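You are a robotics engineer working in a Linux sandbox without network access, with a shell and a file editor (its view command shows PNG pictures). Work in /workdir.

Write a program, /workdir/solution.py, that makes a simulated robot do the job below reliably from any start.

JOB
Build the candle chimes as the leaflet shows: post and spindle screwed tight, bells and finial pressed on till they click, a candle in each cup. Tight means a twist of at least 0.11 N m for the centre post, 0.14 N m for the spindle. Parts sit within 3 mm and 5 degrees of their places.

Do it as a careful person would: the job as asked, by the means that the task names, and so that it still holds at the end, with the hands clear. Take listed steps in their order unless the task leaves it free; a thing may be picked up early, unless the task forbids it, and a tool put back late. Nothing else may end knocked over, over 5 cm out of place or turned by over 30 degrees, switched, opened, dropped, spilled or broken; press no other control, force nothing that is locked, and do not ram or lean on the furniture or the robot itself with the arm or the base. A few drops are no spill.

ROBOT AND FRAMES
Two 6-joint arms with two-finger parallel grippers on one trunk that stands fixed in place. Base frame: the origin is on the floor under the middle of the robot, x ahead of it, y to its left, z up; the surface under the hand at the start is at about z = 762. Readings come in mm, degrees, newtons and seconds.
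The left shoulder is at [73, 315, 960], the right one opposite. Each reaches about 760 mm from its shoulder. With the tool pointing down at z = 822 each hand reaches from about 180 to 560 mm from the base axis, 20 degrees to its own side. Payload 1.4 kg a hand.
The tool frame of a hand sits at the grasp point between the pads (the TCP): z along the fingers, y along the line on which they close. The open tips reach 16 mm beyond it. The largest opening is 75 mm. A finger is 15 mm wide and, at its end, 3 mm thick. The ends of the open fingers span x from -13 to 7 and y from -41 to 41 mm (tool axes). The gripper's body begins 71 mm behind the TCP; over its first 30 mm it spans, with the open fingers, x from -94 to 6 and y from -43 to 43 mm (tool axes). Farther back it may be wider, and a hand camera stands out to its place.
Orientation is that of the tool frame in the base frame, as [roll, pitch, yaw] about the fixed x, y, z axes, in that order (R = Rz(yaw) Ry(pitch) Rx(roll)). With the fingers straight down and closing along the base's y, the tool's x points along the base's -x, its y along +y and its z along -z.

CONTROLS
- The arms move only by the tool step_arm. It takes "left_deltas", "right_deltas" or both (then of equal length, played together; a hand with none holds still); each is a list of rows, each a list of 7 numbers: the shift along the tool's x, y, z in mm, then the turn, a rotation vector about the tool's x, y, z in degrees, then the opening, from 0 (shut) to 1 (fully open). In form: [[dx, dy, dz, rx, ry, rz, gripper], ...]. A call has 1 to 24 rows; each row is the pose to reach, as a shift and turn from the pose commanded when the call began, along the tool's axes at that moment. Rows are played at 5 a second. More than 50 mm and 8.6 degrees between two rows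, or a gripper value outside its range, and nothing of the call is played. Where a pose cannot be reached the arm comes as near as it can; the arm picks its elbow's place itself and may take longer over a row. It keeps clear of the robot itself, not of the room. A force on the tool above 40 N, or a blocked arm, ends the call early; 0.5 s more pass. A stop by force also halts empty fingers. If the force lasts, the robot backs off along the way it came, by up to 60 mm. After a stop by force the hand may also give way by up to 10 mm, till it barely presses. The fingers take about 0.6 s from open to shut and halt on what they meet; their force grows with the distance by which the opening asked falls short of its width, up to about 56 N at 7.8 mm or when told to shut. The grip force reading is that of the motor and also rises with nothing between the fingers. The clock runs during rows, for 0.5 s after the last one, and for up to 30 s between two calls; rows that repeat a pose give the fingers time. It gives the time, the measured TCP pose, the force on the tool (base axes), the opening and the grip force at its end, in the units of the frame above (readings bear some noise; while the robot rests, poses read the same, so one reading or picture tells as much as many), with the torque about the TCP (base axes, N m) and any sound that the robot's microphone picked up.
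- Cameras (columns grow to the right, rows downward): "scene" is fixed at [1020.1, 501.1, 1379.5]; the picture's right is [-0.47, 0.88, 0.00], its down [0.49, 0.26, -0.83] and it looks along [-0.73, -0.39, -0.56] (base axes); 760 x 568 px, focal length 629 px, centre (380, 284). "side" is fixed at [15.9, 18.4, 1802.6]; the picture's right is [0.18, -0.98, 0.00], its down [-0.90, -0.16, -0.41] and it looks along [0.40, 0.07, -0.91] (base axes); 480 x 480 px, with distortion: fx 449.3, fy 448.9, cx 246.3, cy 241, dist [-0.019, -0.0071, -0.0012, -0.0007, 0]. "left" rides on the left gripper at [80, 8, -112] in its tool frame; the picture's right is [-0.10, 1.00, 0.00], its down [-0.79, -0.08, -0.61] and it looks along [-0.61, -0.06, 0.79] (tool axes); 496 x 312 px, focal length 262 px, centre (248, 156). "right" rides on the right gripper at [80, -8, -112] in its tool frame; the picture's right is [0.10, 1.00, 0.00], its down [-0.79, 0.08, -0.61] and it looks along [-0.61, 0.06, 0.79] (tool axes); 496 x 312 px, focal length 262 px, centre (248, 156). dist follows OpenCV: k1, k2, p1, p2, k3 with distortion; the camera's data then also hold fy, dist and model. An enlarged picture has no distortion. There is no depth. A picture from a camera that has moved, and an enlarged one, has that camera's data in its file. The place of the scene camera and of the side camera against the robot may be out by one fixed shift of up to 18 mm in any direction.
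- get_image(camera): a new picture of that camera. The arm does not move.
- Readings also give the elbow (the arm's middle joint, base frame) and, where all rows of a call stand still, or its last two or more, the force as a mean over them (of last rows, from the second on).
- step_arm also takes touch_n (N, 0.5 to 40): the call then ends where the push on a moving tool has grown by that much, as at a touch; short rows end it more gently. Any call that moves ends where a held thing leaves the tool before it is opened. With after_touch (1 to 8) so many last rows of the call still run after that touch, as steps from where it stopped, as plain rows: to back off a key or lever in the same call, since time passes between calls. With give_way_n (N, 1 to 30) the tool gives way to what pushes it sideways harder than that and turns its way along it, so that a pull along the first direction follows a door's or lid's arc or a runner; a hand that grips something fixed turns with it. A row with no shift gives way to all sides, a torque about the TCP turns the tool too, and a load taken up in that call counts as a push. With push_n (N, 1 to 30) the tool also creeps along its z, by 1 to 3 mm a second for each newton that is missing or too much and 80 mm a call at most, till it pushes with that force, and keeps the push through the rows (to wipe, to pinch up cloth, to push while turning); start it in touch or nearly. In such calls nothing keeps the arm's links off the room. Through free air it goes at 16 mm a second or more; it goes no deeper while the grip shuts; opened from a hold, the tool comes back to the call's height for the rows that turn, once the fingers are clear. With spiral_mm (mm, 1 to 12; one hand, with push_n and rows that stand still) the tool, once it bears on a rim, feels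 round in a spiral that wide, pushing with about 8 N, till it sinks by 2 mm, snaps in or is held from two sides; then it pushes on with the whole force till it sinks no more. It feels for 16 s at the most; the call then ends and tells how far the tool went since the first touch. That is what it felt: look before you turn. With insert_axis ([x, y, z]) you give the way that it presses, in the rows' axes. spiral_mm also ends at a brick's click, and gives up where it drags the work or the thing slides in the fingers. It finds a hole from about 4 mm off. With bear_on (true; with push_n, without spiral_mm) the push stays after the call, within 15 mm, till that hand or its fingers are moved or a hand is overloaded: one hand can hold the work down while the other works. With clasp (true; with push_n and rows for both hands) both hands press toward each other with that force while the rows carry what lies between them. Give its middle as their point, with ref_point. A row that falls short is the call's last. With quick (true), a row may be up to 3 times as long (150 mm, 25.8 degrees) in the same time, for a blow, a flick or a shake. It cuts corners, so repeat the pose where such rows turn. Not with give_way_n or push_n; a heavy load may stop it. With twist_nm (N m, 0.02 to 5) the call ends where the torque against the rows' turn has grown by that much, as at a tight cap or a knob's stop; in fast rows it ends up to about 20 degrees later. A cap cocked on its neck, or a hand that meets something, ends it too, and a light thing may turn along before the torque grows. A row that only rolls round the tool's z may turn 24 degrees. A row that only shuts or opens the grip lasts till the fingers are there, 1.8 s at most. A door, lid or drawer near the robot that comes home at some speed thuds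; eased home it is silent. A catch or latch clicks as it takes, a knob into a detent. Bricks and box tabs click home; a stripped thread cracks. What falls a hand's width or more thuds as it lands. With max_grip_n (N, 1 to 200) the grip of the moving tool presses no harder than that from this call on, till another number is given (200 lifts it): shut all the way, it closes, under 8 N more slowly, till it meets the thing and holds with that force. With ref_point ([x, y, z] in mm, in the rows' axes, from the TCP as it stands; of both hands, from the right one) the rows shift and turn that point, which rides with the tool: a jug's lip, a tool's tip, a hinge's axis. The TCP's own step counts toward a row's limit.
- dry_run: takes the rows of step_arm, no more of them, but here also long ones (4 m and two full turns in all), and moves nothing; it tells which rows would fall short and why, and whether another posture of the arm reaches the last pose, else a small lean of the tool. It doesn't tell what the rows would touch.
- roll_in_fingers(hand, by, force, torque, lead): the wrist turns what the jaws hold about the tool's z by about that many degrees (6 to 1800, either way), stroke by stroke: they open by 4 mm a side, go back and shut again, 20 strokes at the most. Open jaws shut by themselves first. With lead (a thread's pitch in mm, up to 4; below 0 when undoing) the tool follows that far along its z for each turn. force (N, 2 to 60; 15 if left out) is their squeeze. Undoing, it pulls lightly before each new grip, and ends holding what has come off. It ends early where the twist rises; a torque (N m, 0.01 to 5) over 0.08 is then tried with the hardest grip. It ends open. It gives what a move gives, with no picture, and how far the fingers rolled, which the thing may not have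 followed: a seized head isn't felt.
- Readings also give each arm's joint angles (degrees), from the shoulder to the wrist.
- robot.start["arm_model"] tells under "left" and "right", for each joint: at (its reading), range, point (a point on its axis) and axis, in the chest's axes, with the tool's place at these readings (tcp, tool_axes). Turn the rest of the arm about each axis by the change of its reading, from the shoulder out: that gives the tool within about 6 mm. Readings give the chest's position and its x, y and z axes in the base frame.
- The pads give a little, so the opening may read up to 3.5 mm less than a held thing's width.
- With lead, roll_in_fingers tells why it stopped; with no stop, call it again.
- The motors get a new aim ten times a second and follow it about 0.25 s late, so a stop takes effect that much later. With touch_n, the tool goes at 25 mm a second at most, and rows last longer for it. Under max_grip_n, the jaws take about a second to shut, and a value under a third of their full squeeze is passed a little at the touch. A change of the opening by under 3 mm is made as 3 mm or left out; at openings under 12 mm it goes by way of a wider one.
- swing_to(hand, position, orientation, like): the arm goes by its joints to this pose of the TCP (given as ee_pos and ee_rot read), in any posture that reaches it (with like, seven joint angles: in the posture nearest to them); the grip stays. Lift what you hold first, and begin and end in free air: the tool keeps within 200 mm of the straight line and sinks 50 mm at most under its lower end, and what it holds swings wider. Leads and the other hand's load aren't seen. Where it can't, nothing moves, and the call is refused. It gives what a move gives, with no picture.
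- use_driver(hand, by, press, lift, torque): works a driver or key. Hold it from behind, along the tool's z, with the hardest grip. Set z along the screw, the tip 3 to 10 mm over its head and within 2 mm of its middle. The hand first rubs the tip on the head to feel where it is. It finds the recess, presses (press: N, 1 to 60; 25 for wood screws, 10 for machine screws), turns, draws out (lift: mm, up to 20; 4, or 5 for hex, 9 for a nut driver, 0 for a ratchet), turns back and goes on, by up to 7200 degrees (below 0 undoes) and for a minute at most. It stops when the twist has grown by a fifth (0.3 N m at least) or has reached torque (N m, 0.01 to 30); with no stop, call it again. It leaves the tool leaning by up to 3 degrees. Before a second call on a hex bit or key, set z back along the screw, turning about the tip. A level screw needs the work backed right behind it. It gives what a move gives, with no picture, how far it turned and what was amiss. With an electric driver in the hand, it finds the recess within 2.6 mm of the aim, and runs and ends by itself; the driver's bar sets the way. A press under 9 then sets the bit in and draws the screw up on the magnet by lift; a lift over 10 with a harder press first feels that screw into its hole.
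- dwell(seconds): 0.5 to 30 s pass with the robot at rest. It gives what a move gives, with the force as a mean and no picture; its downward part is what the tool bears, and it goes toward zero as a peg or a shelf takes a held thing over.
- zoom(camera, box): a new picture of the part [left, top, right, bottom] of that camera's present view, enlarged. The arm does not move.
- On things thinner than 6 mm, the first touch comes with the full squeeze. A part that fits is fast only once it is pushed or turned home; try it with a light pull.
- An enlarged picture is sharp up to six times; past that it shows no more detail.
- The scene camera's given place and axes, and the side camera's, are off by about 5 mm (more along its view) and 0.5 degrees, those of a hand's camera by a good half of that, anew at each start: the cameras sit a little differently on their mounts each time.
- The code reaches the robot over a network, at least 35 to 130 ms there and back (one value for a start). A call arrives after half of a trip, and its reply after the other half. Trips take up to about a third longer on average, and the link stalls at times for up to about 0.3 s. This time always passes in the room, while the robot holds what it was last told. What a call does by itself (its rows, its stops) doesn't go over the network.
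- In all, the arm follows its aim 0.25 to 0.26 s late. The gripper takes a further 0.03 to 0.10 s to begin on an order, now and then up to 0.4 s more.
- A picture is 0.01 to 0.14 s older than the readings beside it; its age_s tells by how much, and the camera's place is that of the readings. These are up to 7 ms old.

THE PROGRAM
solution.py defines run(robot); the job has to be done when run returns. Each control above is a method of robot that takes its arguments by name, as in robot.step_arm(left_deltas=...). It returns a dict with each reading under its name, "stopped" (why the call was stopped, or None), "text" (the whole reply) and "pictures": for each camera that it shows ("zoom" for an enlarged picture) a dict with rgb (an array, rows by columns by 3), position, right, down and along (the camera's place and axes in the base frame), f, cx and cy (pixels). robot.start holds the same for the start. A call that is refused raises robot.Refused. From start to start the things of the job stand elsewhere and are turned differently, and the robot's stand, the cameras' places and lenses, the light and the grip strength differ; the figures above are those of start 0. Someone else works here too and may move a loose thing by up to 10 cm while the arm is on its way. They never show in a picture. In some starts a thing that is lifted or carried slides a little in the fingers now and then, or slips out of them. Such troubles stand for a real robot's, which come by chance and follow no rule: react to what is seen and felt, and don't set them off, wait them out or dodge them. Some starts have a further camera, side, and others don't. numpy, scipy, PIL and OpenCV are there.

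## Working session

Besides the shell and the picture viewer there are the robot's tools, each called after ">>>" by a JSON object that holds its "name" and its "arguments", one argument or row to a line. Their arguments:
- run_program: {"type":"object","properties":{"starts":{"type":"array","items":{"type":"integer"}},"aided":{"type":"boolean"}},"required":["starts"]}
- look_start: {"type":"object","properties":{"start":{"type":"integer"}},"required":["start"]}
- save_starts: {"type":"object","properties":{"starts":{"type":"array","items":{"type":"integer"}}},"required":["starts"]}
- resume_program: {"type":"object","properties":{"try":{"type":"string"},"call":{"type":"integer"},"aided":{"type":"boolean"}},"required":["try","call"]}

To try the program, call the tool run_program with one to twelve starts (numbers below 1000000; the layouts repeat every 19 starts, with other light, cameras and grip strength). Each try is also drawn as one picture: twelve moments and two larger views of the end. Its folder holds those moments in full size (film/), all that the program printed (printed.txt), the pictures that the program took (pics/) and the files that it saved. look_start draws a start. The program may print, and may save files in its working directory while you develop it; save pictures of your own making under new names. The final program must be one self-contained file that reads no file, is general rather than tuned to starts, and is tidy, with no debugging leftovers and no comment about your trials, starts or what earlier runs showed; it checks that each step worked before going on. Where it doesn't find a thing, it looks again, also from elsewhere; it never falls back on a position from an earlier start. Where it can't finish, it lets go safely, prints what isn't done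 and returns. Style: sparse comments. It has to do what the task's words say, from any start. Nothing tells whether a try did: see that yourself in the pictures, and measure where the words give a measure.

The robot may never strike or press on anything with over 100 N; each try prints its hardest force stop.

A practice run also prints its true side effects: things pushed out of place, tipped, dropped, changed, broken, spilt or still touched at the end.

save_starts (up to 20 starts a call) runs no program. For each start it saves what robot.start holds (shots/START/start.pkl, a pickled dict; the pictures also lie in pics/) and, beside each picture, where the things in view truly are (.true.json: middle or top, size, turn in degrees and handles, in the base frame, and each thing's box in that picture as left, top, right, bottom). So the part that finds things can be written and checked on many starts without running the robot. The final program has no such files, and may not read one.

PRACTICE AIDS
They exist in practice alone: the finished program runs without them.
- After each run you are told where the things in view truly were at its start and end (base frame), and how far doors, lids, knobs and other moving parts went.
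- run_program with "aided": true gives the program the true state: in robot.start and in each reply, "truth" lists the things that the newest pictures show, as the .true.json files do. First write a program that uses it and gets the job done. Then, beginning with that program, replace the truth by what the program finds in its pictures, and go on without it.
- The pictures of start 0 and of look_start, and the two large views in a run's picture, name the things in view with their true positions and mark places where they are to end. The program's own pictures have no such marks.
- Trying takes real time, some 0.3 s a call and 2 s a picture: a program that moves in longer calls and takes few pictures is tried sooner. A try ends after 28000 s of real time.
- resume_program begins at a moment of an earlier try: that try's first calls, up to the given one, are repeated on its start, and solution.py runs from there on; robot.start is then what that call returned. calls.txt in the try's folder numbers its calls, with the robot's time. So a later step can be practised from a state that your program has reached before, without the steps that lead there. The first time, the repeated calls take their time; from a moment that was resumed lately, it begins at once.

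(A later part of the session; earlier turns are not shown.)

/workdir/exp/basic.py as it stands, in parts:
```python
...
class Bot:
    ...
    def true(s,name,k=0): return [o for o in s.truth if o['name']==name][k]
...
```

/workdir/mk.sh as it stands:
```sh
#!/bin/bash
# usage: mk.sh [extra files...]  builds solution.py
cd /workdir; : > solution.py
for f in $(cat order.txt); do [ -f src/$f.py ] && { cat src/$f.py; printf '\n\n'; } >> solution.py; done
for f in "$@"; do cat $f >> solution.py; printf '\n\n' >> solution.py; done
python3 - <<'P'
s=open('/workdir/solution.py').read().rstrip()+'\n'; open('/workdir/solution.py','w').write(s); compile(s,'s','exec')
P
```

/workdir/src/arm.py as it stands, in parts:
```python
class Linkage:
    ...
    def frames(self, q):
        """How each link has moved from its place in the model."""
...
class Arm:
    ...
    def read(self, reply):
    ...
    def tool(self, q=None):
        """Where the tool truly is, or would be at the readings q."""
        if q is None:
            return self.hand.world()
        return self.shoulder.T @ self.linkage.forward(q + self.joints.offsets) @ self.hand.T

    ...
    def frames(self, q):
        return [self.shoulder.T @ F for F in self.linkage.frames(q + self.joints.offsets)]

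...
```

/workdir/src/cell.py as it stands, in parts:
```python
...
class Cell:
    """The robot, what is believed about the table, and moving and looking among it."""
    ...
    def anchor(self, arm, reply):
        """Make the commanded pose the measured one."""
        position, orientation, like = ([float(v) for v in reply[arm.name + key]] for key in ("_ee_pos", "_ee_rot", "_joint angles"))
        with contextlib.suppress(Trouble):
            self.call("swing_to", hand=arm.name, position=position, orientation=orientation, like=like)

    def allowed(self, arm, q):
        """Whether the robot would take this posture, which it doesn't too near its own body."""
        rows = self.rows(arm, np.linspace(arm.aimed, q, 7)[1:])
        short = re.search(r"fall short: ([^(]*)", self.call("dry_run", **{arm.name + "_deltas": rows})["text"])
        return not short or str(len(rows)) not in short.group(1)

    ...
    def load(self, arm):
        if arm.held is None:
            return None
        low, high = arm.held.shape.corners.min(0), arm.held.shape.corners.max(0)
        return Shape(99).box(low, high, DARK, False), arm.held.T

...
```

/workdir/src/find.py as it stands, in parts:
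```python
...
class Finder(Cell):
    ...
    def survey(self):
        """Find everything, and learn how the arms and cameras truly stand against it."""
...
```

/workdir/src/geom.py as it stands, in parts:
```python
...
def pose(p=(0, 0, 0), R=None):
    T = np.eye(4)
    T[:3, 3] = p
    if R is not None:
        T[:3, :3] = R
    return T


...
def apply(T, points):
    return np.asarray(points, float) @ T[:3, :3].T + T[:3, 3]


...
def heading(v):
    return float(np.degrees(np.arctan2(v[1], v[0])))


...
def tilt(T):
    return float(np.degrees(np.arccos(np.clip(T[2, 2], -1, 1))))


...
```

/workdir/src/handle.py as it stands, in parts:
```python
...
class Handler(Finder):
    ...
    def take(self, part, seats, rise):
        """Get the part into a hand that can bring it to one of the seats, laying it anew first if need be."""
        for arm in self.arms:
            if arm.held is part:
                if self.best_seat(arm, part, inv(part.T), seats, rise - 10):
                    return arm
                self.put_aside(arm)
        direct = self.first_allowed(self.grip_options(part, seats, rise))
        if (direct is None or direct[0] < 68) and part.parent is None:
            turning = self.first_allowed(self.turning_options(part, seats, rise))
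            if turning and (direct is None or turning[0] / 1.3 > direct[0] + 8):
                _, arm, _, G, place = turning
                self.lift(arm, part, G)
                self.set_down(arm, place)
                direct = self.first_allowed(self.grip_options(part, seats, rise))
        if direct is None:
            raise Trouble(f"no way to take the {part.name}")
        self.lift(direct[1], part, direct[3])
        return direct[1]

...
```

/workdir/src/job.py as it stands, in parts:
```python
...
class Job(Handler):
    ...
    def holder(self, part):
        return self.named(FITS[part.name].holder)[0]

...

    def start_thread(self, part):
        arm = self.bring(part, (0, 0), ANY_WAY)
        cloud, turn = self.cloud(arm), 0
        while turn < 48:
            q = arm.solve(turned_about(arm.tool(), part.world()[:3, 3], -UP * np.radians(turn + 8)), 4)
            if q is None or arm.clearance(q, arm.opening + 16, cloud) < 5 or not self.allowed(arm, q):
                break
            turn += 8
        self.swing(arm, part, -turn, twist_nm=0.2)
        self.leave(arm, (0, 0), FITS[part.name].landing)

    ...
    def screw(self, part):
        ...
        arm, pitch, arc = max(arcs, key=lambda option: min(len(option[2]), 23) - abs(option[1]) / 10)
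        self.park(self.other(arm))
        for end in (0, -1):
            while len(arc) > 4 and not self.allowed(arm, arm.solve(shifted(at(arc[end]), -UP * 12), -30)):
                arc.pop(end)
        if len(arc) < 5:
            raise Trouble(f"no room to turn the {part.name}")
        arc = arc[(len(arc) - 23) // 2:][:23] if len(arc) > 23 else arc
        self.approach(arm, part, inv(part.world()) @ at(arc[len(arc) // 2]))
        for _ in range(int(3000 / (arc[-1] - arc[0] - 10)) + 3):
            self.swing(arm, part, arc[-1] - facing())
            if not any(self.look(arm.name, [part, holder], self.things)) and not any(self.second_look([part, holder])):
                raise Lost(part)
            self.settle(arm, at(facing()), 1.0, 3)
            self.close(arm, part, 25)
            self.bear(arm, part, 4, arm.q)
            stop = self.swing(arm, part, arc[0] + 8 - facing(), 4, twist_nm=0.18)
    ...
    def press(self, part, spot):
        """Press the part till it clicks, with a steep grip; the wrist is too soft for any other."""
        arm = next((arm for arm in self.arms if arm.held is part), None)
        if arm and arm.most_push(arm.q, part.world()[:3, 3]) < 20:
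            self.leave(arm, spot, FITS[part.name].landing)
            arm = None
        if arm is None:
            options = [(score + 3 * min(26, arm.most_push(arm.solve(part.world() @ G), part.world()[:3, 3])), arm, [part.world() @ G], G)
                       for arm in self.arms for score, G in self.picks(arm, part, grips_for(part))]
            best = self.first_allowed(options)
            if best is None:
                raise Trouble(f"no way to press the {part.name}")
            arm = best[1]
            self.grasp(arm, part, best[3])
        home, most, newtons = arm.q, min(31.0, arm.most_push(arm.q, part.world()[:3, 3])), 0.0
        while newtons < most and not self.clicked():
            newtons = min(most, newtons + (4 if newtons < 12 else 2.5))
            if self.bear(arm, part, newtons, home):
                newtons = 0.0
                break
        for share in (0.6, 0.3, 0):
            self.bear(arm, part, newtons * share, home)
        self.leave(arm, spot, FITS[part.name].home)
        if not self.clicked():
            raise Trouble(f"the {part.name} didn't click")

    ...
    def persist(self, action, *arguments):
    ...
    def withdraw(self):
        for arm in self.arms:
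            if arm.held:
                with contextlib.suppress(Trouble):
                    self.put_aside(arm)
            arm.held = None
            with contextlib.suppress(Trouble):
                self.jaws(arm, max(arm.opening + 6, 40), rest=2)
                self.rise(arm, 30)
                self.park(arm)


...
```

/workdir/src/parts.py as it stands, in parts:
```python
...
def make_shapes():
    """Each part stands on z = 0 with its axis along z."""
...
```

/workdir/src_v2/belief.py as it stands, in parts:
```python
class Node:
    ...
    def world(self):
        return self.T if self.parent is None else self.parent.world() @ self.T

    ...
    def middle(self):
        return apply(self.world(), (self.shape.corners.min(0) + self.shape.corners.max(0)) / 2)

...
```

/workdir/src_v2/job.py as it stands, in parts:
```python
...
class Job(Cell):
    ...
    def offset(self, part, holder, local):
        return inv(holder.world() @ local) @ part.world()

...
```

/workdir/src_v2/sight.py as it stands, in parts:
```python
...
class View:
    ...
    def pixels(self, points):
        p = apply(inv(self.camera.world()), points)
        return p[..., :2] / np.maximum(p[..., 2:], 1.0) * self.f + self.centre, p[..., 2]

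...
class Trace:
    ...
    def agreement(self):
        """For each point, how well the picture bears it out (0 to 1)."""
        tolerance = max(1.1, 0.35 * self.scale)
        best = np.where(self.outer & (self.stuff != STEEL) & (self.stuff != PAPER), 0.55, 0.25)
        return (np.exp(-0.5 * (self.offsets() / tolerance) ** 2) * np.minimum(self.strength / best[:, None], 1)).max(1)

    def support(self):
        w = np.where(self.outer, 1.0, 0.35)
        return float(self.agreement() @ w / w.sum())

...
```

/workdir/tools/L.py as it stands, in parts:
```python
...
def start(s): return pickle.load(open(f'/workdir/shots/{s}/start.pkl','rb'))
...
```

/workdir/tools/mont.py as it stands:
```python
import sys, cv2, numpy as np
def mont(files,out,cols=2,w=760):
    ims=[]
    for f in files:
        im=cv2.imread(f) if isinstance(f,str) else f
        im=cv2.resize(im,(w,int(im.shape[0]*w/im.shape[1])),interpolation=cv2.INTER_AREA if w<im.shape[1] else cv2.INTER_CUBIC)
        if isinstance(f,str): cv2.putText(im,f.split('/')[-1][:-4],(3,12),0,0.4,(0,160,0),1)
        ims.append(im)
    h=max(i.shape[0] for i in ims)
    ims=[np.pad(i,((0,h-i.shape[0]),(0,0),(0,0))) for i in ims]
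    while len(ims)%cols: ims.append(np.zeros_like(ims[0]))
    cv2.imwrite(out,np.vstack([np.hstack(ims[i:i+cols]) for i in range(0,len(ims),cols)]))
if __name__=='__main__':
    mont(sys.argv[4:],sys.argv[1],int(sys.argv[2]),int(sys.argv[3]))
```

```bash
cd /workdir && cat dev.py; ls tools exp; cat tools/fake.py tools/surv.py tools/L.py
```

```text
import pickle as _pk, sys as _sys, types as _ty, os as _os, time as _time
np.set_printoptions(suppress=True,linewidth=200,precision=1)
_LOG=open('log.txt','w')
_OPEN=[None]
def say(*a,key=None):
    if key is None or key!=_OPEN[0]: print(file=_LOG); key and print(key,end=' ',file=_LOG)
    _OPEN[0]=key; print(*a,end=' ',file=_LOG,flush=True)
_DUMP=open('calls.pkl','wb'); _N=[0]; _TRUTH={}; _PIC=[0]
def _short(a): return ' '.join(('%s=%s'%(k[:6],v) if not k.endswith('deltas') else '%s%d %.1fmm %.1fd g%.0f'%(k[0].upper(),len(v),np.linalg.norm(v[-1][:3]),np.linalg.norm(v[-1][3:6]),75*v[-1][6])) for k,v in a.items() if k not in('box','insert_axis') and v is not None)
_call=Cell.call
def _c(s,name,**a):
    r=_call(s,name,**a); _N[0]+=1
    if 'truth' in r: s.truth=r['truth']
    if name not in('zoom','get_image'): _pk.dump((_N[0],name,a,{k:v for k,v in r.items() if k not in('pictures','truth')}),_DUMP); _DUMP.flush()
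    if name in('zoom','get_image'): _PIC[0]+=1
    else:
        h=[x for x in s.arms if x.name+'_deltas' in a or a.get('hand')==x.name]
        x=h[0] if h else s.arms[1]
        std={'stops so far','time_s','stopped','text','pictures','truth','chest position','chest axes'}
        extra={k:v for k,v in r.items() if k not in std and not k.startswith('stopped') and not k.startswith(('left_','right_')) and 'joints allow' not in k}
        say('  #%d t%.0f %s > %.1f %.1f %.1f F%.0f,%.0f,%.0f M%.2f op%.1f sq%.0f %s %s'%(_N[0],r['time_s'],_short(a),*x.tool()[:3,3],*x.force,x.torque[2],x.opening,x.squeeze,(r['stopped'] or '').replace('stopped in ','').replace(' hand)',')')[:70],extra or ''))
    return r
Cell.call=_c
_reg=register; _SEEN=[]
def register(belief,view,body,bodies):
    before=inv(view.camera.world())@body.world(); t=_reg(belief,view,body,bodies)
    if not hasattr(view,'im'):
        view.im=np.ascontiguousarray(view.rgb[...,::-1]).copy(); view.n=_N[0]; view.k=0
    if t is not None:
        uv=view.pixels(apply(body.world(),t.local))[0]
        for p,k,o in zip(uv,t.agreement(),t.outer):
            c=((0,255,0) if o else (255,255,0)) if k>.4 else ((0,0,255) if o else (255,0,255))
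            cv2.circle(view.im,tuple(np.round(p*8).astype(int)),6,c,-1,cv2.LINE_AA,3)
        d=gap(before,inv(view.camera.world())@body.world())
        view.k+=1; cv2.putText(view.im,'%s %.2f s%.1f'%(body.name,t.support(),t.surprise),(2,11*view.k),0,.38,(255,0,0))
        say('%s %.0f%s/%.1f'%(body.name[:4],100*t.support(),'!%.0f'%t.surprise if t.surprise>3 else '',d[0]),key='   @%d %s:'%(view.n,view.camera.name))
    cv2.imwrite('v%04d_%s.jpg'%(view.n,view.camera.name),view.im,[1,90])
    return t
_NAMES={'chime base':'base','centre post':'post','bell arm':'arm','vane wheel':'wheel','spindle':'spindle','flame finial':'finial','bell':'bell','chime candle':'candle','candle rack':'rack','leaflet':'leaflet'}
def tell(s,names=None):
    for o in getattr(s,'truth',None) or []:
        n=_NAMES.get(o['name'])
        if n and (names is None or n in names): say('%s %d,%d,%d y%d t%d f%d;'%(n,*o['centre'],o['yaw'],o['tilt'],o['foot_top_z'][0]),key='    TRUE')
_mod=_ty.ModuleType('devmod'); _sys.modules['devmod']=_mod
def checkpoint(s,tag):
    for k,v in list(globals().items()):
        if isinstance(v,type) and v.__module__ in(__name__,'builtins','devmod') and v.__qualname__==k and k[0]!='_':
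            try: v.__module__='devmod'; setattr(_mod,k,v)
            except TypeError: pass
    r,rep=s.robot,s.reply; s.robot=None; s.reply={k:v for k,v in rep.items() if k not in('pictures',)}
    _pk.dump((_N[0],s),open('ck_%s.pkl'%tag,'wb')); s.robot,s.reply=r,rep; say('CHECKPOINT',tag,'call',_N[0])
def resume(robot,path):
    for k,v in list(globals().items()):
        if isinstance(v,type): setattr(_mod,k,v)
    _N[0],s=_pk.load(open(path,'rb')); s.robot=robot; s.shapes=make_shapes()
    for b in s.things: b.shape=s.shapes[b.name]
    if 'left_ee_pos' in robot.start:
        for a in s.arms: a.read(robot.start)
    return s
exp:
basic.py
common.py
e1.py
e2.py
x1.py
x2.py
x3.py
x4.py
x5.py
x6.py

tools:
L.py
calib.py
dyn.py
fake.py
fing.py
lib.py
mont.py
rect.py
surv.py
# a kinematic stand-in, to catch errors in the code before a run
import sys, os, pickle, json, glob, time
import numpy as np
from scipy.spatial.transform import Rotation as Ro
s=int(sys.argv[1]); st=pickle.load(open(f'/workdir/shots/{s}/start.pkl','rb'))
st['truth']=[o for f in glob.glob(f'/workdir/shots/{s}/pics/*.true.json') for o in json.load(open(f))['things']]
class R:
    class Refused(Exception): pass
    start=st
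    def __init__(s): s.r={k:v for k,v in st.items() if k not in('pictures','arm_model')}
    def step_arm(s,**k):
        s.r=dict(s.r)
        for h in('left','right'):
            if h+'_deltas' in k:
                rows=np.array(k[h+'_deltas']); assert len(rows)<=24
                d=np.vstack([np.zeros(7),rows]); assert np.linalg.norm(np.diff(d[:,:3],axis=0),axis=1).max()<50
                q=Ro.from_rotvec(d[:,3:6],degrees=True); assert np.degrees((q[:-1].inv()*q[1:]).magnitude()).max()<8.6
                M=Ro.from_euler('xyz',s.r[h+'_ee_rot'],degrees=True)
                s.r[h+'_ee_pos']=list(np.array(s.r[h+'_ee_pos'])+M.apply(rows[-1,:3])); s.r[h+'_ee_rot']=list((M*q[-1]).as_euler('xyz',degrees=True)); s.r[h+'_opening']=max(15,75*rows[-1,6]); s.r['time_s']+=.5+.2*len(rows)
        return s.r
    def roll_in_fingers(s,**k): return s.r
    def dry_run(s,**k): return {"text":""}
    def dwell(s,**k): return s.r
    def get_image(s,camera): return {'pictures':{camera:dict(st['pictures'][camera],rgb=st['pictures'][camera]['rgb']*0)}}
    def zoom(s,camera,box): return {'pictures':{'zoom':dict(st['pictures'][camera],rgb=st['pictures'][camera]['rgb']*0)}}
os.makedirs('/tmp/fake',exist_ok=True); os.chdir('/tmp/fake')
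g={'__name__':'solution'}; exec(compile(open('/workdir/solution.py').read(),'/workdir/solution.py','exec'),g)
t=time.time(); g['run'](R()); print('cpu',time.time()-t)
exec(open('/workdir/tools/L.py').read())
NAMES={'chime base':'base','centre post':'post','bell arm':'arm','vane wheel':'wheel','spindle':'spindle','flame finial':'finial','bell':'bell','chime candle':'candle','candle rack':'rack','leaflet':'leaflet'}
LEAF={}
class Replay:
    def __init__(s,st): s.start=st; s.pics=dict(st['pictures'])
    def get_image(s,camera): return {'pictures':{camera:s.pics[camera]}}
    def zoom(s,camera,box):
        p=s.pics[camera]; h,w=p['rgb'].shape[:2]; k=min(w/(box[2]-box[0]),2.0)
        M=np.array([[k,0,-k*box[0]+(k-1)/2],[0,k,-k*box[1]+(k-1)/2]])
        return {'pictures':{'zoom':dict(p,rgb=cv2.warpAffine(p['rgb'],M,(int(k*(box[2]-box[0])),int(k*(box[3]-box[1]))),flags=cv2.INTER_CUBIC),f=p['f']*k,cx=(p['cx']-box[0])*k,cy=(p['cy']-box[1])*k)}}
def load(s): return pickle.load(open(glob.glob(f'/workdir/runs/*_start{s}/survey.pkl')[0],'rb'))
def errors(job,o):
    tr={(t['name'],*t['centre']):t for c,r in o for t in (r.get('truth') or [])}.values(); out=[]
    for p in job.things:
        c=[t for t in tr if NAMES.get(t['name'])==p.name]
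        if not c: out.append('%s ?%s y%.0f'%(p.name,p.T[:2,3].round(),heading(p.T[:3,0]))); continue
        m=p.middle(); t=min(c,key=lambda t:np.hypot(*(np.array(t['centre'])-m)[:2])); d=np.hypot(*(np.array(t['centre'])-m)[:2])
        per=dict(base=90,wheel=120,arm=180,rack=180,leaflet=360,post=45).get(p.name)
        y=wrap(heading(p.world()[:3,0])-t['yaw'],per) if per else wrap(heading(p.world()[:3,2])-t['yaw']) if p.name=='finial' else 0
        out.append('%s %.0f%s%s'%(p.name[:4],d,'/%.0f'%y if y else '',' BAD' if d>22 else ''))
    return out
if __name__=='__main__':
  verbose='-v' in sys.argv
  for s in map(int,[a for a in sys.argv[1:] if a!='-v']):
    o=load(s); R=Replay(o[0][1]); job=Finder(R); t0=time.time(); charts=[]; log=[]
    job.note=lambda tag,p,v,*a: log.append('%s%.0f'%(p.name[:3]+':' if tag=='guess' else '>',100*v))
    def go(k):
        c,r=o[k]; R.pics[c]=r['pictures'][c]
        for a in job.arms: a.read(r)
        log.append('[%d]'%k); return job.chart(c)
    for k in (11,3,1,2,8,6,7):
        ch=go(k)
        if job.base in job.things: log.append('b%.0f'%(100*(job.match(ch.live,job.base) or 0)))
        else: job.detect(ch,job.base,.6)
        charts.append(ch)
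    for ch in charts: ch.refresh()
    T,sc=leaflet_pose(charts); job.leaflet.T=T; job.things.append(job.leaflet); log.append('leaf %.2f t%.0f'%(sc,time.time()-t0)+str(errors(job,o)[-1]))
    for k in (11,1,3,4,5,6,8,9,10):
        ch=go(k); charts.append(ch)
        for b in [job.base]+[b for b in job.things if b.name in('wheel','post','arm','candle')]: job.match(ch.live,b)
        for p in job.missing(): job.detect(ch,p,.64)
    for ch in charts: ch.refresh()
    job.leaflet.T,sc=leaflet_pose(charts); log.append('leaf %.2f %s'%(sc,job.leaflet.middle()))
    print(s,'t%.0f'%(time.time()-t0),'missing',[p.name for p in job.missing()],', '.join(errors(job,o)))
    if verbose: print('    ',' '.join(log))
import resource; print('rss',resource.getrusage(0).ru_maxrss//1000)
import pickle, json, sys, glob, os, time
ORDER=open('/workdir/order.txt').read().split()
for f in ORDER:
    if os.path.exists(f'/workdir/src/{f}.py'): exec(compile(open(f'/workdir/src/{f}.py').read(),f'/workdir/src/{f}.py','exec'))
np.set_printoptions(suppress=True,linewidth=200,precision=2)
sys.path.insert(0,'/workdir/tools')
from mont import mont
def start(s): return pickle.load(open(f'/workdir/shots/{s}/start.pkl','rb'))
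def truth(s):
    t={}
    for f in glob.glob(f'/workdir/shots/{s}/pics/*.true.json'):
        for o in json.load(open(f))['things']: t[(o['name'],tuple(o['centre']))]=o
    return list(t.values())
def draw(view,traces,s=1):
    im=cv2.resize(view.rgb[...,::-1],None,fx=s,fy=s,interpolation=cv2.INTER_CUBIC).copy()
    for t in traces:
        if t is None or t.view is not view: continue
        uv=view.pixels(apply(t.body.world(),t.local))[0]; a=t.agreement() if hasattr(t,'found') else np.zeros(len(uv))
        for p,k,o in zip(uv,a,t.outer):
            c=((0,255,0) if o else (255,255,0)) if k>.4 else ((0,0,255) if o else (255,0,255))
            cv2.circle(im,tuple(np.round(((p+.5)*s-.5)*8).astype(int)),7,c,-1,cv2.LINE_AA,3)
    return im
```

```bash
cd /workdir && cat > dev.py <<'EOF'
import pickle as _pk, sys as _sys, types as _ty, os as _os, time as _time, traceback as _tb
np.set_printoptions(suppress=True,linewidth=200,precision=1)
_LOG=open('log.txt','w')
_OPEN=[None]
def say(*a,key=None):
    if key is None or key!=_OPEN[0]: print(file=_LOG); key and print(key,end=' ',file=_LOG)
    _OPEN[0]=key; print(*a,end=' ',file=_LOG,flush=True)
_DUMP=open('calls.pkl','wb'); _N=[0]; _T=[0.]
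def _short(a): return ' '.join(('%s=%s'%(k[:6],v) if not k.endswith('deltas') else '%s%d %.1fmm %.1fd g%.0f'%(k[0].upper(),len(v),np.linalg.norm(v[-1][:3]),np.linalg.norm(v[-1][3:6]),75*v[-1][6])) for k,v in a.items() if k not in('box','insert_axis','position','orientation','like') and v is not None)
_call=Cell.call
def _c(s,name,**a):
    try: r=_call(s,name,**a)
    except Trouble as e: say('  REFUSED',name,e); raise
    _N[0]+=1
    if 'truth' in r: s.truth=r['truth']
    if name not in('zoom','get_image'): _pk.dump((_N[0],name,a,{k:v for k,v in r.items() if k not in('pictures','truth')}),_DUMP); _DUMP.flush()
    if name=='dry_run':
        if 'fall short' in r['text']: say('  #%d dry_run'%_N[0],r['text'][:260].replace('\n',' '))
    elif name not in('zoom','get_image'):
        h=[x for x in s.arms if x.name+'_deltas' in a or a.get('hand')==x.name]
        x=h[0] if h else s.arms[1]; _T[0]=r['time_s']
        std={'stops so far','time_s','stopped','text','pictures','truth','chest position','chest axes'}
        extra={k:v for k,v in r.items() if k not in std and not k.startswith('stopped') and not k.startswith(('left_','right_')) and 'joints allow' not in k}
        say('  #%d t%.0f %s > %.1f %.1f %.1f F%.0f,%.0f,%.0f M%.2f op%.1f sq%.0f %s %s'%(_N[0],r['time_s'],_short(a),*x.tool()[:3,3],*x.force,x.torque[2],x.opening,x.squeeze,(r['stopped'] or '').replace('stopped in ','').replace(' hand)',')')[:90],extra or ''))
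    return r
Cell.call=_c
_reg=register
def register(belief,view,body,bodies):
    before=inv(view.camera.world())@body.world(); t=_reg(belief,view,body,bodies)
    if not hasattr(view,'im'):
        view.im=np.ascontiguousarray(view.rgb[...,::-1]).copy(); view.n=_N[0]; view.k=0
    if t is not None:
        uv=view.pixels(apply(body.world(),t.local))[0]
        for p,k,o in zip(uv,t.agreement(),t.outer):
            c=((0,255,0) if o else (255,255,0)) if k>.4 else ((0,0,255) if o else (255,0,255))
            cv2.circle(view.im,tuple(np.round(p*8).astype(int)),6,c,-1,cv2.LINE_AA,3)
        d=gap(before,inv(view.camera.world())@body.world())
        view.k+=1; cv2.putText(view.im,'%s %.2f s%.1f'%(body.name,t.support(),t.surprise),(2,11*view.k),0,.38,(255,0,0))
        say('%s %.0f%s/%.1f'%(body.name[:4],100*t.support(),'!%.0f'%t.surprise if t.surprise>3 else '',d[0]),key='   @%d %s:'%(view.n,view.camera.name))
    cv2.imwrite('v%04d_%s.jpg'%(view.n,view.camera.name),view.im,[1,88])
    return t
def _wrap(cls,name,before=None,after=None):
    f=getattr(cls,name)
    def g(s,*a,**k):
        if before: before(s,*a,**k)
        t=_time.process_time(); r=f(s,*a,**k)
        if after: after(s,r,_time.process_time()-t,*a,**k)
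        return r
    setattr(cls,name,g)
def _gd(G):
    z=G[:3,2]; return 'lean %.0f toward %.0f'%(180-tilt(G),heading(G[:3,1])-90)
def _off(T): return '%.1f,%.1f,%.1f tilt %.1f yaw %.0f'%(*T[:3,3],tilt(T),heading(T[:3,0]))
_wrap(Chart,'guesses',after=lambda s,r,t,fam,*a: say(' guess %s %s cpu%.1f'%(fam[0].name,'%.2f at %s'%(r[0][0],r[0][1][:3,3]) if r else None,t)))
_wrap(Finder,'confirm',after=lambda s,r,t,ch,p,*a: say(' confirm',p.name,r,p.middle() if r else ''))
_wrap(Finder,'chart',after=lambda s,r,t,c: (say(' chart',c,'@%d'%_N[0]),cv2.imwrite('c%04d_%s.jpg'%(_N[0],c),r.view.rgb[...,::-1],[1,90])))
_wrap(Cell,'route',after=lambda s,r,t,a,g,m: (r is None or len(r)>2 or t>1) and say(' route',a.name,r and len(r),'cpu%.1f'%t))
_wrap(Handler,'first_allowed',after=lambda s,r,t,o: say(' OPTION of %d:'%len(o),r and '%.0f %s %s'%(r[0],r[1].name,[(_gd(T),T[:3,3]) for T in r[2]])))
for _n in('take','grasp','set_down','put_aside','release','check','approach'): _wrap(Handler,_n,before=lambda s,*a,_n=_n,**k: say('-- %s'%_n,*[x.name for x in a if hasattr(x,'name')]))
for _n in('enter','start_thread','screw','press','stays','tighten'): _wrap(Job,_n,before=lambda s,*a,_n=_n,**k: say('-- %s'%_n,*[x.name for x in a if hasattr(x,'name')]))
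_wrap(Handler,'lift',after=lambda s,r,t,a,p,G: say(' in hand',_off(G@p.T)))
_wrap(Job,'hover',after=lambda s,r,t,a,h,l,z: say(' hover',_off(offset(a.held,h,l))))
_wrap(Handler,'sink',after=lambda s,r,t,a,h,l: say(' sunk',_off(offset(a.held,h,l))))
_wrap(Job,'tighten',after=lambda s,r,t,*a: say(' tight',r))
_wrap(Job,'verify',after=lambda s,r,t,a,p,spot,z: say(' VERIFIED',p.name,_off(offset(p,s.holder(p),pose([*spot,z])))))
_wrap(Job,'recover',before=lambda s,e: say('TROUBLE',repr(e),'t%.0f #%d'%(_T[0],_N[0]),' <'.join('%s:%d'%(f.name,f.lineno) for f in _tb.extract_tb(e.__traceback__)[::-1] if f.name!='g')))
_NAMES={'chime base':'base','centre post':'post','bell arm':'arm','vane wheel':'wheel','spindle':'spindle','flame finial':'finial','bell':'bell','chime candle':'candle','candle rack':'rack','leaflet':'leaflet'}
def tell(s,names=None):
    for o in getattr(s,'truth',None) or []:
        n=_NAMES.get(o['name'])
        if n and (names is None or n in names): say('%s %d,%d,%d y%d t%d f%d;'%(n,*o['centre'],o['yaw'],o['tilt'],o['foot_top_z'][0]),key='    TRUE')
def state(s):
    for p in s.things: say('%s %d,%d,%d y%d t%d;'%(p.name,*p.middle(),heading(p.world()[:3,0]),tilt(p.world())),key='BELIEF')
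_mod=_ty.ModuleType('devmod'); _sys.modules['devmod']=_mod
def _register_types():
    for k,v in list(globals().items()):
        if isinstance(v,type) and v.__module__ in(__name__,'builtins','devmod') and v.__qualname__==k and k[0]!='_':
            try: v.__module__='devmod'; setattr(_mod,k,v)
            except TypeError: pass
def checkpoint(s,tag,extra=None):
    _register_types()
    r=s.robot; s.robot=None; fr=s.frames; s.frames={k:copy.copy(v) for k,v in fr.items()}
    for v in s.frames.values(): v.rgb=v.colour=v.tint=None
    _pk.dump((_N[0],s,extra),open('ck_%s.pkl'%tag,'wb')); s.robot=r; s.frames=fr; say('CHECKPOINT',tag,'call',_N[0],'t%.0f cpu%.0f'%(_T[0],_time.process_time()))
def resume(robot,path):
    _register_types()
    _N[0],s,extra=_pk.load(open(path,'rb')); s.robot=robot; s.shapes=make_shapes()
    for b in s.parts: b.shape=s.shapes[b.name]
    if 'left_ee_pos' in robot.start:
        for a in s.arms: a.read(robot.start)
    return s,extra
RESUME=None; NO_SIDE=lambda st: False; UNTIL=99
_run=run
def run(robot):
    try:
        if RESUME:
            job,(k0,cups)=resume(robot,RESUME)
        else:
            if NO_SIDE(robot.start): robot.start['pictures'].pop('side',None); say('NO SIDE')
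            job=Job(robot); job.survey(); k0=0; cups=None
        steps=job.steps()
        if cups is not None: steps=[(st[0],st[1],*c) for st,c in zip(steps,cups)]
        for k,st in enumerate(steps):
            if k<k0: continue
            state(job); checkpoint(job,str(k),(k,[x[2:] for x in steps]))
            if k>=UNTIL: break
            say('STEP',k,st[0]); job.persist(*st[1:])
        say('DONE'); state(job)
    except Trouble as e:
        say('STOPPED',repr(e),_tb.format_exc()); print('stopped',e)
    except Exception:
        say('CRASH',_tb.format_exc()); print('crash',_tb.format_exc()[-300:]); return
    job.withdraw(); say('END t%.0f cpu%.0f'%(_T[0],_time.process_time()))
EOF
cat > tools/plan.py <<'EOF'
# planning survey on true layouts
exec(open('/workdir/tools/L.py').read())
print(open('/workdir/exp/common.py').read()[:2500])
EOF
python3 tools/plan.py; python3 -c "
import json,glob
for o in json.load(open(glob.glob('/workdir/shots/0/pics/*scene*.true.json')[0]))['things'][:4]: print(o)"
```

```text
def truth_init(s):
    seen=set(); s.truth=s.robot.start['truth']
    for o in s.truth:
        n=_NAMES.get(o['name'])
        if n is None or (n,*o['centre']) in seen: continue
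        seen.add((n,*o['centre']))
        if n in('spindle','finial'):
            yaw=o['yaw']
            R=yaw_rot(yaw)@rot([0,np.radians(95 if n=='finial' else 90),0]); T=pose(np.array([*o['centre'][:2],TABLE+(10.4 if n=='spindle' else 9.2)])-R[:,2]*(40 if n=='spindle' else 20.5),R)
            t=s.add(n,T,doubt([3,3,.5],[3,3,10]))
            if n=='spindle':
                best=[]
                for yaw in range(0,360,15):
                    R=yaw_rot(yaw)@rot([0,np.pi/2,0]); t.T=pose(np.array([*o['centre'][:2],TABLE+10.4])-R[:,2]*40,R); T=t.T
                    sv=s.belief.save(); sc=0
                    for c in s.fixed:
                        tr=_reg(s.belief,s.frames[c],t,s.bodies()); sc+=tr.support() if tr else 0; s.belief.restore(sv)
                    best.append((sc,yaw,T))
                t.T=max(best,key=lambda b:b[0])[2]
        else: s.add(n,pose([*o['centre'][:2],o['foot_top_z'][0]],yaw_rot(o['yaw'])),doubt([2,2,.15],[.15,.15,2]))
        if n=='base':
            for c in s.fixed: s.match(s.frames[c],s.things[-1])
def spins(T,step=20): return [T@pose(R=yaw_rot(a)) for a in range(0,360,step)]
def hover(s,arm,seat,rise,refs,ahead=12):
    part=arm.held
    s.travel(arm,arm.solve(shifted(seat()@inv(part.T),UP*(rise+ahead))))
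    for k in range(3):
        s.look(arm.name,[part,*refs]); s.second_look([part,*refs])
        T=shifted(s.aim(arm,seat()),UP*rise); off=inv(seat())@part.world()
        say('HOVER off',off[:3,3],'tilt %.1f'%tilt(off),'sd',np.sqrt(np.diag(s.belief.spread(part,refs[0],pose(part.world()[:3,3]))))[:3]); tell(s,[part.name,refs[0].name])
        if k and np.hypot(*off[:2,3])<1 and tilt(off)<1: break
        s.settle(arm,T,.6)

{'name': 'chime base', 'centre': [395.0, 82.0, 779.0], 'size': [156.0, 156.0, 34.0], 'yaw': 172.0, 'tilt': 0, 'foot_top_z': [762.0, 796.0], 'box': [280, 297, 383, 369]}
{'name': 'chime candle', 'centre': [421.0, 399.0, 818.0], 'size': [13.0, 13.0, 100.0], 'yaw': -74.0, 'tilt': 0, 'foot_top_z': [768.0, 868.0], 'box': [526, 352, 544, 409]}
{'name': 'chime candle', 'centre': [433.0, 356.0, 818.0], 'size': [13.0, 13.0, 100.0], 'yaw': -74.0, 'tilt': 0, 'foot_top_z': [768.0, 868.0], 'box': [490, 347, 506, 404]}
{'name': 'chime candle', 'centre': [446.0, 312.0, 818.0], 'size': [13.0, 13.0, 100.0], 'yaw': -74.0, 'tilt': 0, 'foot_top_z': [768.0, 868.0], 'box': [456, 342, 470, 399]}
```

```bash
cd /workdir && echo 'UNTIL=0' > exp/cfg.py && ./mk.sh dev.py exp/cfg.py
```

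```text
(no output)
```

>>> {"name": "run_program", "arguments": {
  "starts": [0,1,5,9],
  "aided": false
}}

```text
start 0: the program ran to its end; ended at 80 s after 45 calls; force stops 0; side effects: none; picture: runs/015_start0/film.png
truly, at the start (base frame, mm): chime base middle [395.0, 82.0, 779.0], turned 172.0 degrees; chime candle middle [421.0, 399.0, 818.0], turned -74.0 degrees; chime candle middle [433.0, 356.0, 818.0], turned -74.0 degrees; chime candle middle [446.0, 312.0, 818.0], turned -74.0 degrees; chime candle middle [459.0, 269.0, 818.0], turned -74.0 degrees; bell arm middle [316.0, -45.0, 775.0], turned 3.0 degrees; vane wheel middle [454.0, -249.0, 806.0], turned 93.0 degrees; centre post middle [447.0, -90.0, 830.0], turned -113.0 degrees; spindle middle [296.0, -197.0, 773.0], turned -92.0 degrees; bell middle [277.0, 417.0, 777.0], turned 88.0 degrees; bell middle [247.0, 166.0, 777.0], turned 32.0 degrees; flame finial middle [379.0, 467.0, 771.0], turned -7.0 degrees; candle rack middle [440.0, 334.0, 775.0], turned -74.0 degrees; leaflet middle [661.0, 81.0, 895.0], turned -107.0 degrees
truly, at the end (base frame, mm): chime base middle [395.0, 82.0, 779.0], turned 172.0 degrees; chime candle middle [421.0, 399.0, 818.0], turned -74.0 degrees; chime candle middle [433.0, 356.0, 818.0], turned -74.0 degrees; chime candle middle [446.0, 312.0, 818.0], turned -74.0 degrees; chime candle middle [459.0, 269.0, 818.0], turned -74.0 degrees; bell arm middle [316.0, -45.0, 775.0], turned 3.0 degrees; vane wheel middle [454.0, -249.0, 806.0], turned 93.0 degrees; centre post middle [447.0, -90.0, 830.0], turned -113.0 degrees; spindle middle [296.0, -197.0, 773.0], turned -92.0 degrees; bell middle [277.0, 417.0, 777.0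], turned 88.0 degrees; bell middle [247.0, 166.0, 777.0], turned 32.0 degrees; flame finial middle [379.0, 467.0, 771.0], turned -7.0 degrees; travel candle middle [20.0, -520.0, 758.0], turned -168.0 degrees; candle rack middle [440.0, 334.0, 775.0], turned -74.0 degrees; tea light box middle [30.0, -620.0, 757.0], turned 178.0 degrees; matchbox middle [-85.0, -620.0, 749.0], turned -174.0 degrees

start 1: the program ran to its end; ended at 78 s after 44 calls; force stops 0; side effects: none; picture: runs/015_start1/film.png
truly, at the start (base frame, mm): chime base middle [400.0, 21.0, 779.0], turned -92.0 degrees; chime candle middle [501.0, 319.0, 818.0], turned -92.0 degrees; chime candle middle [499.0, 274.0, 818.0], turned -92.0 degrees; chime candle middle [497.0, 229.0, 818.0], turned -92.0 degrees; chime candle middle [496.0, 184.0, 818.0], turned -92.0 degrees; bell arm middle [357.0, -153.0, 775.0], turned -18.0 degrees; vane wheel middle [446.0, -345.0, 806.0], turned -31.0 degrees; centre post middle [493.0, -93.0, 830.0], turned -87.0 degrees; spindle middle [227.0, -21.0, 773.0], turned 29.0 degrees; bell middle [219.0, 76.0, 777.0], turned 162.0 degrees; bell middle [413.0, 172.0, 777.0], turned 134.0 degrees; flame finial middle [545.0, 387.0, 771.0], turned 54.0 degrees; candle rack middle [498.0, 252.0, 775.0], turned -92.0 degrees; flapjack middle [523.0, 694.0, 779.0], turned -170.0 degrees; leaflet middle [679.0, 35.0, 895.0], turned -86.0 degrees
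truly, at the end (base frame, mm): chime base middle [400.0, 21.0, 779.0], turned -92.0 degrees; chime candle middle [501.0, 319.0, 818.0], turned -92.0 degrees; chime candle middle [499.0, 274.0, 818.0], turned -92.0 degrees; chime candle middle [497.0, 229.0, 818.0], turned -92.0 degrees; chime candle middle [496.0, 184.0, 818.0], turned -92.0 degrees; bell arm middle [357.0, -153.0, 775.0], turned -18.0 degrees; vane wheel middle [446.0, -345.0, 806.0], turned -31.0 degrees; centre post middle [493.0, -93.0, 830.0], turned -87.0 degrees; spindle middle [227.0, -21.0, 773.0], turned 29.0 degrees; bell middle [219.0, 76.0, 777.0], turned 162.0 degrees; bell middle [413.0, 172.0, 777.0], turned 134.0 degrees; flame finial middle [545.0, 387.0, 771.0], turned 54.0 degrees; travel candle middle [20.0, -620.0, 758.0], turned -168.0 degrees; candle rack middle [498.0, 252.0, 775.0], turned -92.0 degrees; tea light box middle [30.0, -720.0, 757.0], turned 178.0 degrees

start 5: the program ran to its end; ended at 81 s after 44 calls; force stops 0; side effects: none; picture: runs/015_start5/film.png
truly, at the start (base frame, mm): chime base middle [403.0, 50.0, 779.0], turned 25.0 degrees; chime candle middle [479.0, 355.0, 818.0], turned -89.0 degrees; chime candle middle [480.0, 310.0, 818.0], turned -89.0 degrees; chime candle middle [481.0, 265.0, 818.0], turned -89.0 degrees; chime candle middle [482.0, 220.0, 818.0], turned -89.0 degrees; bell arm middle [382.0, -106.0, 775.0], turned -17.0 degrees; vane wheel middle [401.0, -260.0, 806.0], turned -66.0 degrees; centre post middle [522.0, -109.0, 830.0], turned -97.0 degrees; spindle middle [567.0, -155.0, 773.0], turned 154.0 degrees; bell middle [393.0, 235.0, 777.0], turned 107.0 degrees; bell middle [374.0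, 465.0, 777.0], turned 50.0 degrees; flame finial middle [595.0, 325.0, 771.0], turned 84.0 degrees; travel candle middle [70.0, -570.0, 758.0], turned -168.0 degrees; candle rack middle [480.0, 287.0, 775.0], turned -89.0 degrees; tea light box middle [80.0, -670.0, 757.0], turned 178.0 degrees; votive box middle [-35.0, -570.0, 761.0], turned 176.0 degrees
truly, at the end (base frame, mm): chime base middle [403.0, 50.0, 779.0], turned 25.0 degrees; chime candle middle [479.0, 355.0, 818.0], turned -89.0 degrees; chime candle middle [480.0, 310.0, 818.0], turned -89.0 degrees; chime candle middle [481.0, 265.0, 818.0], turned -89.0 degrees; chime candle middle [482.0, 220.0, 818.0], turned -89.0 degrees; bell arm middle [382.0, -106.0, 775.0], turned -17.0 degrees; vane wheel middle [401.0, -260.0, 806.0], turned -66.0 degrees; centre post middle [522.0, -109.0, 830.0], turned -97.0 degrees; spindle middle [567.0, -155.0, 773.0], turned 154.0 degrees; bell middle [393.0, 235.0, 777.0], turned 107.0 degrees; bell middle [374.0, 465.0, 777.0], turned 50.0 degrees; flame finial middle [595.0, 325.0, 771.0], turned 84.0 degrees; travel candle middle [70.0, -570.0, 758.0], turned -168.0 degrees; tea light box middle [80.0, -670.0, 757.0], turned 178.0 degrees; votive box middle [-35.0, -570.0, 761.0], turned 176.0 degrees; candle rack middle [480.0, 287.0, 775.0], turned -89.0 degrees

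start 9: the program ran to its end; ended at 83 s after 48 calls; force stops 0; side effects: none; picture: runs/015_start9/film.png
truly, at the start (base frame, mm): chime base middle [392.0, -30.0, 779.0], turned -99.0 degrees; chime candle middle [509.0, 389.0, 818.0], turned -66.0 degrees; chime candle middle [528.0, 347.0, 818.0], turned -66.0 degrees; chime candle middle [546.0, 306.0, 818.0], turned -66.0 degrees; chime candle middle [564.0, 265.0, 818.0], turned -66.0 degrees; bell arm middle [335.0, -175.0, 775.0], turned -9.0 degrees; vane wheel middle [454.0, -296.0, 806.0], turned 175.0 degrees; centre post middle [546.0, -92.0, 830.0], turned -97.0 degrees; spindle middle [533.0, 21.0, 773.0], turned -103.0 degrees; bell middle [400.0, 160.0, 777.0], turned 112.0 degrees; bell middle [403.0, 225.0, 777.0], turned -118.0 degrees; flame finial middle [293.0, 402.0, 771.0], turned 110.0 degrees; tea light box middle [80.0, -670.0, 757.0], turned 178.0 degrees; candle rack middle [537.0, 327.0, 775.0], turned -66.0 degrees; votive box middle [-35.0, -570.0, 761.0], turned 176.0 degrees; matchbox middle [-35.0, -670.0, 749.0], turned -174.0 degrees
truly, at the end (base frame, mm): chime base middle [392.0, -30.0, 779.0], turned -99.0 degrees; chime candle middle [509.0, 389.0, 818.0], turned -66.0 degrees; chime candle middle [528.0, 347.0, 818.0], turned -66.0 degrees; chime candle middle [546.0, 306.0, 818.0], turned -66.0 degrees; chime candle middle [564.0, 265.0, 818.0], turned -66.0 degrees; bell arm middle [335.0, -175.0, 775.0], turned -9.0 degrees; vane wheel middle [454.0, -296.0, 806.0], turned 175.0 degrees; centre post middle [546.0, -92.0, 830.0], turned -97.0 degrees; spindle middle [533.0, 21.0, 773.0], turned -103.0 degrees; bell middle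 [400.0, 160.0, 777.0], turned 112.0 degrees; bell middle [403.0, 225.0, 777.0], turned -118.0 degrees; flame finial middle [293.0, 402.0, 771.0], turned 110.0 degrees; tea light box middle [80.0, -670.0, 757.0], turned 178.0 degrees; votive box middle [-35.0, -570.0, 761.0], turned 176.0 degrees; candle rack middle [537.0, 327.0, 775.0], turned -66.0 degrees; matchbox middle [-35.0, -670.0, 749.0], turned -174.0 degrees
```

```bash
cd /workdir; cut -c1-330 runs/015_start0/log.txt; for s in 1 5 9; do grep -E "BELIEF|STOP|CRASH|END" runs/015_start$s/log.txt; done
```

```text
  #1 t3 L8 71.1mm 41.3d g75 > 249.0 471.2 985.0 F0,2,1 M-0.03 op75.1 sq0   
  #2 t4 R5 122.5mm 15.4d g75 > 229.3 -130.5 990.2 F1,2,0 M-0.06 op75.1 sq0   
 chart right @3 
 guess base 0.23 at [447.3 420.8 762. ] cpu0.0 
  #4 t6 R5 48.0mm 24.6d g75 > 250.7 -89.6 999.9 F1,1,1 M0.05 op75.1 sq0   
 chart right @5 
 guess base 0.81 at [386.   87.4 762. ] cpu0.1 
   @6 right: base 86/2.3 base 65/2.2 base 60/2.2 base 62/2.2 base 68/2.2 base 87/2.4 
 confirm base True [394.1  83.5 778.6] 
  #7 t9 R6 34.0mm 27.6d g75 > 285.0 -91.0 989.7 F-0,1,1 M-0.01 op75.1 sq0   
 chart right @8 
   @8 right: base 78/4.2 
  #9 t13 R12 381.8mm 65.2d g75 > 251.0 -468.8 982.9 F-1,1,-2 M0.03 op75.1 sq0   
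  #10 t16 L11 341.0mm 56.8d g75 > 231.5 129.0 990.7 F-0,1,-1 M0.03 op75.1 sq0   
 chart left @11 
   @11 left: base 85/16.2 
  #12 t18 L5 45.4mm 23.2d g75 > 250.9 89.6 999.4 F0,-1,1 M-0.03 op75.1 sq0   
 chart left @13 
   @13 left: base 81/3.2 
  #14 t20 L6 40.1mm 28.4d g75 > 284.5 89.0 989.6 F1,1,-1 M-0.04 op75.1 sq0   
 chart left @15 
  #16 t24 L12 378.1mm 66.0d g75 > 247.7 469.1 985.3 F-1,-2,-1 M-0.01 op75.1 sq0   
 chart scene @17 
   @17 scene: base 82/15.1 
 chart side @18 
   @18 side: base 88/6.0 
 chart scene @19 
   @19 scene: base 82/0.4 
 guess rack 0.87 at [443.7 334.  762. ] cpu2.0 
   @20 scene: rack 51/5.8 cand 96/0.1 cand 96/0.0 cand 96/0.0 cand 96/0.1 
 confirm rack True [442.1 331.9 775. ] 
 guess wheel 0.53 at [ 452.6 -251.   762. ] cpu0.2 
   @21 scene: whee 71/2.7 whee 73/2.5 whee 80/2.3 
 confirm wheel True [ 454.5 -251.9  806.5] 
 guess post 0.84 at [447.1 -93.2 762. ] cpu0.1 
   @22 scene: post 89/1.7 post 88/1.6 post 89/1.6 
 confirm post True [448.7 -91.9 830.5] 
 guess arm 0.87 at [319.1 -47.4 762. ] cpu1.0 
   @23 scene: arm 85/2.2 
 confirm arm True [316.9 -47.5 775.2] 
 guess spindle 0.62 at [ 277.4 -162.9  772.4] cpu1.2 
   @24 scene: spin 78/9.5 
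 confirm spindle True [ 296.9 -199.9  772.8] 
 guess finial 0.85 at [359.9 466.8 773.1] cpu0.5 
   @25 scene: fini 83/2.5 fini 34/1.3 
 confirm finial True [382.6 465.2 771.1] 
 guess bell 0.63 at [245.2 161.2 762. ] cpu0.1 
   @26 scene: bell 82/5.1 
 confirm bell True [248.8 164.7 777. ] 
 guess bell 0.53 at [278.1 413.2 762. ] cpu0.1 
   @27 scene: bell 75/2.3 
 confirm bell True [279.3 415.1 777. ] 
  #28 t42 L12 350.6mm 74.6d g75 > 309.2 126.9 928.6 F-2,1,0 M0.05 op75.1 sq0   
   @29 left: fing 88/1.1 base 88/3.5 arm 86/1.4 
  #30 t45 L10 81.8mm 57.4d g75 > 384.5 122.7 958.3 F-2,1,-0 M0.03 op75.1 sq0   
   @31 left: fing 88/0.2 base 92/2.4 
  #32 t50 L21 67.3mm 110.2d g75 > 359.9 59.5 957.8 F-1,1,-1 M-0.01 op75.1 sq0   
   @33 left: fing 92/0.1 base 89/2.0 arm 79/0.2 
  #34 t54 L13 423.6mm 19.1d g75 > 251.2 469.9 984.4 F1,1,-0 M0.04 op75.1 sq0   
  #35 t58 R16 494.5mm 89.5d g75 > 324.2 12.8 932.0 F2,2,1 M-0.01 op75.1 sq0   
   @36 right: fing 90/1.0 base 88/2.5 
  #37 t61 R9 84.9mm 55.7d g75 > 309.5 97.9 939.2 F-2,-2,-0 M0.01 op75.1 sq0   
   @38 right: fing 90/0.2 base 88/1.2 
  #39 t65 R18 143.5mm 110.1d g75 > 409.7 -3.2 935.0 F1,-0,1 M0.00 op75.1 sq0   
   @40 right: fing 91/0.1 base 88/1.5 bell 62/0.2 
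BELIEF base 395,82,778 y81 t0; leaflet 668,80,894 y-107 t0; rack 441,334,775 y106 t0; candle 460,269,818 y106 t0; candle 448,313,818 y106 t0; candle 435,356,818 y106 t0; candle 423,399,818 y106 t0; wheel 452,-249,806 y92 t0; post 447,-89,830 y-5 t0; arm 315,-44,775 y2 t0; spindle 294,-197,772 y-123 t89; finial 382,467,771 y174 t
CHECKPOINT 0 call 40 t65 cpu27 
DONE 
BELIEF base 395,82,778 y81 t0; leaflet 668,80,894 y-107 t0; rack 441,334,775 y106 t0; candle 460,269,818 y106 t0; candle 448,313,818 y106 t0; candle 435,356,818 y106 t0; candle 423,399,818 y106 t0; wheel 452,-249,806 y92 t0; post 447,-89,830 y-5 t0; arm 315,-44,775 y2 t0; spindle 294,-197,772 y-123 t89; finial 382,467,771 y174 t
  #41 t71 L2 0.0mm 0.0d g75 > 250.8 470.1 984.1 F1,0,-0 M0.02 op75.1 sq0   
  #42 t72 L5 32.3mm 0.3d g75 > 250.0 470.4 1015.9 F0,-0,-1 M0.02 op75.1 sq0   
  #43 t74 R2 0.0mm 0.0d g75 > 408.8 -2.1 937.2 F0,0,-0 M0.01 op75.1 sq0   
  #44 t75 R5 28.4mm 0.3d g75 > 408.4 -2.6 971.1 F-1,-0,-1 M-0.01 op75.1 sq0   
  #45 t80 R21 496.1mm 144.2d g75 > 251.4 -469.0 984.1 F2,-2,2 M0.07 op75.1 sq0   
END t80 cpu27 
BELIEF base 401,19,778 y87 t0; leaflet 680,32,894 y-86 t0; rack 500,250,775 y87 t0; candle 497,182,818 y87 t0; candle 499,227,818 y87 t0; candle 501,272,817 y87 t0; candle 503,317,817 y87 t0; wheel 445,-348,806 y88 t0; post 493,-95,830 y25 t0; arm 356,-154,775 y161 t0; spindle 227,-21,772 y121 t89; finial 548,385,771 y-125 t94; bell 220,75,776 y0 t0; bell 414,170,777 y0 t0; 
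BELIEF base 401,19,778 y87 t0; leaflet 680,32,894 y-86 t0; rack 500,250,775 y87 t0; candle 497,182,818 y87 t0; candle 499,227,818 y87 t0; candle 501,272,817 y87 t0; candle 503,317,817 y87 t0; wheel 445,-348,806 y88 t0; post 493,-95,830 y25 t0; arm 356,-154,775 y161 t0; spindle 227,-21,772 y121 t89; finial 548,385,771 y-125 t94; bell 220,75,776 y0 t0; bell 414,170,777 y0 t0; 
END t78 cpu26 
BELIEF base 404,54,778 y25 t0; leaflet 744,48,894 y-92 t0; rack 480,292,775 y91 t0; candle 482,224,818 y91 t0; candle 481,269,818 y91 t0; candle 480,315,817 y91 t0; candle 479,360,817 y91 t0; wheel 403,-256,806 y53 t0; post 524,-104,830 y16 t0; arm 384,-102,775 y163 t0; spindle 569,-150,772 y-109 t89; finial 595,331,771 y-95 t94; bell 393,239,776 y0 t0; bell 373,470,776 y0 t0; 
BELIEF base 404,54,778 y25 t0; leaflet 744,48,894 y-92 t0; rack 480,292,775 y91 t0; candle 482,224,818 y91 t0; candle 481,269,818 y91 t0; candle 480,315,817 y91 t0; candle 479,360,817 y91 t0; wheel 403,-256,806 y53 t0; post 524,-104,830 y16 t0; arm 384,-102,775 y163 t0; spindle 569,-150,772 y-109 t89; finial 595,331,771 y-95 t94; bell 393,239,776 y0 t0; bell 373,470,776 y0 t0; 
END t80 cpu27 
BELIEF base 394,-25,778 y81 t0; leaflet 720,-28,894 y-78 t0; rack 536,334,774 y114 t0; candle 565,272,817 y114 t0; candle 546,313,817 y114 t0; candle 527,354,818 y114 t0; candle 508,395,818 y114 t0; wheel 459,-290,806 y55 t0; post 549,-85,830 y18 t0; arm 338,-170,775 y171 t0; bell 400,165,776 y0 t0; bell 403,231,777 y0 t0; spindle 536,27,773 y-112 t89; finial 291,409,770 y-70 t95; 
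BELIEF base 394,-25,778 y81 t0; leaflet 720,-28,894 y-78 t0; rack 536,334,774 y114 t0; candle 565,272,817 y114 t0; candle 546,313,817 y114 t0; candle 527,354,818 y114 t0; candle 508,395,818 y114 t0; wheel 459,-290,806 y55 t0; post 549,-85,830 y18 t0; arm 338,-170,775 y171 t0; bell 400,165,776 y0 t0; bell 403,231,777 y0 t0; spindle 536,27,773 y-112 t89; finial 291,409,770 y-70 t95; 
END t83 cpu29 
```

```bash
cd /workdir && echo 'UNTIL=99' > exp/cfg.py && ./mk.sh dev.py exp/cfg.py
```

```text
(no output)
```

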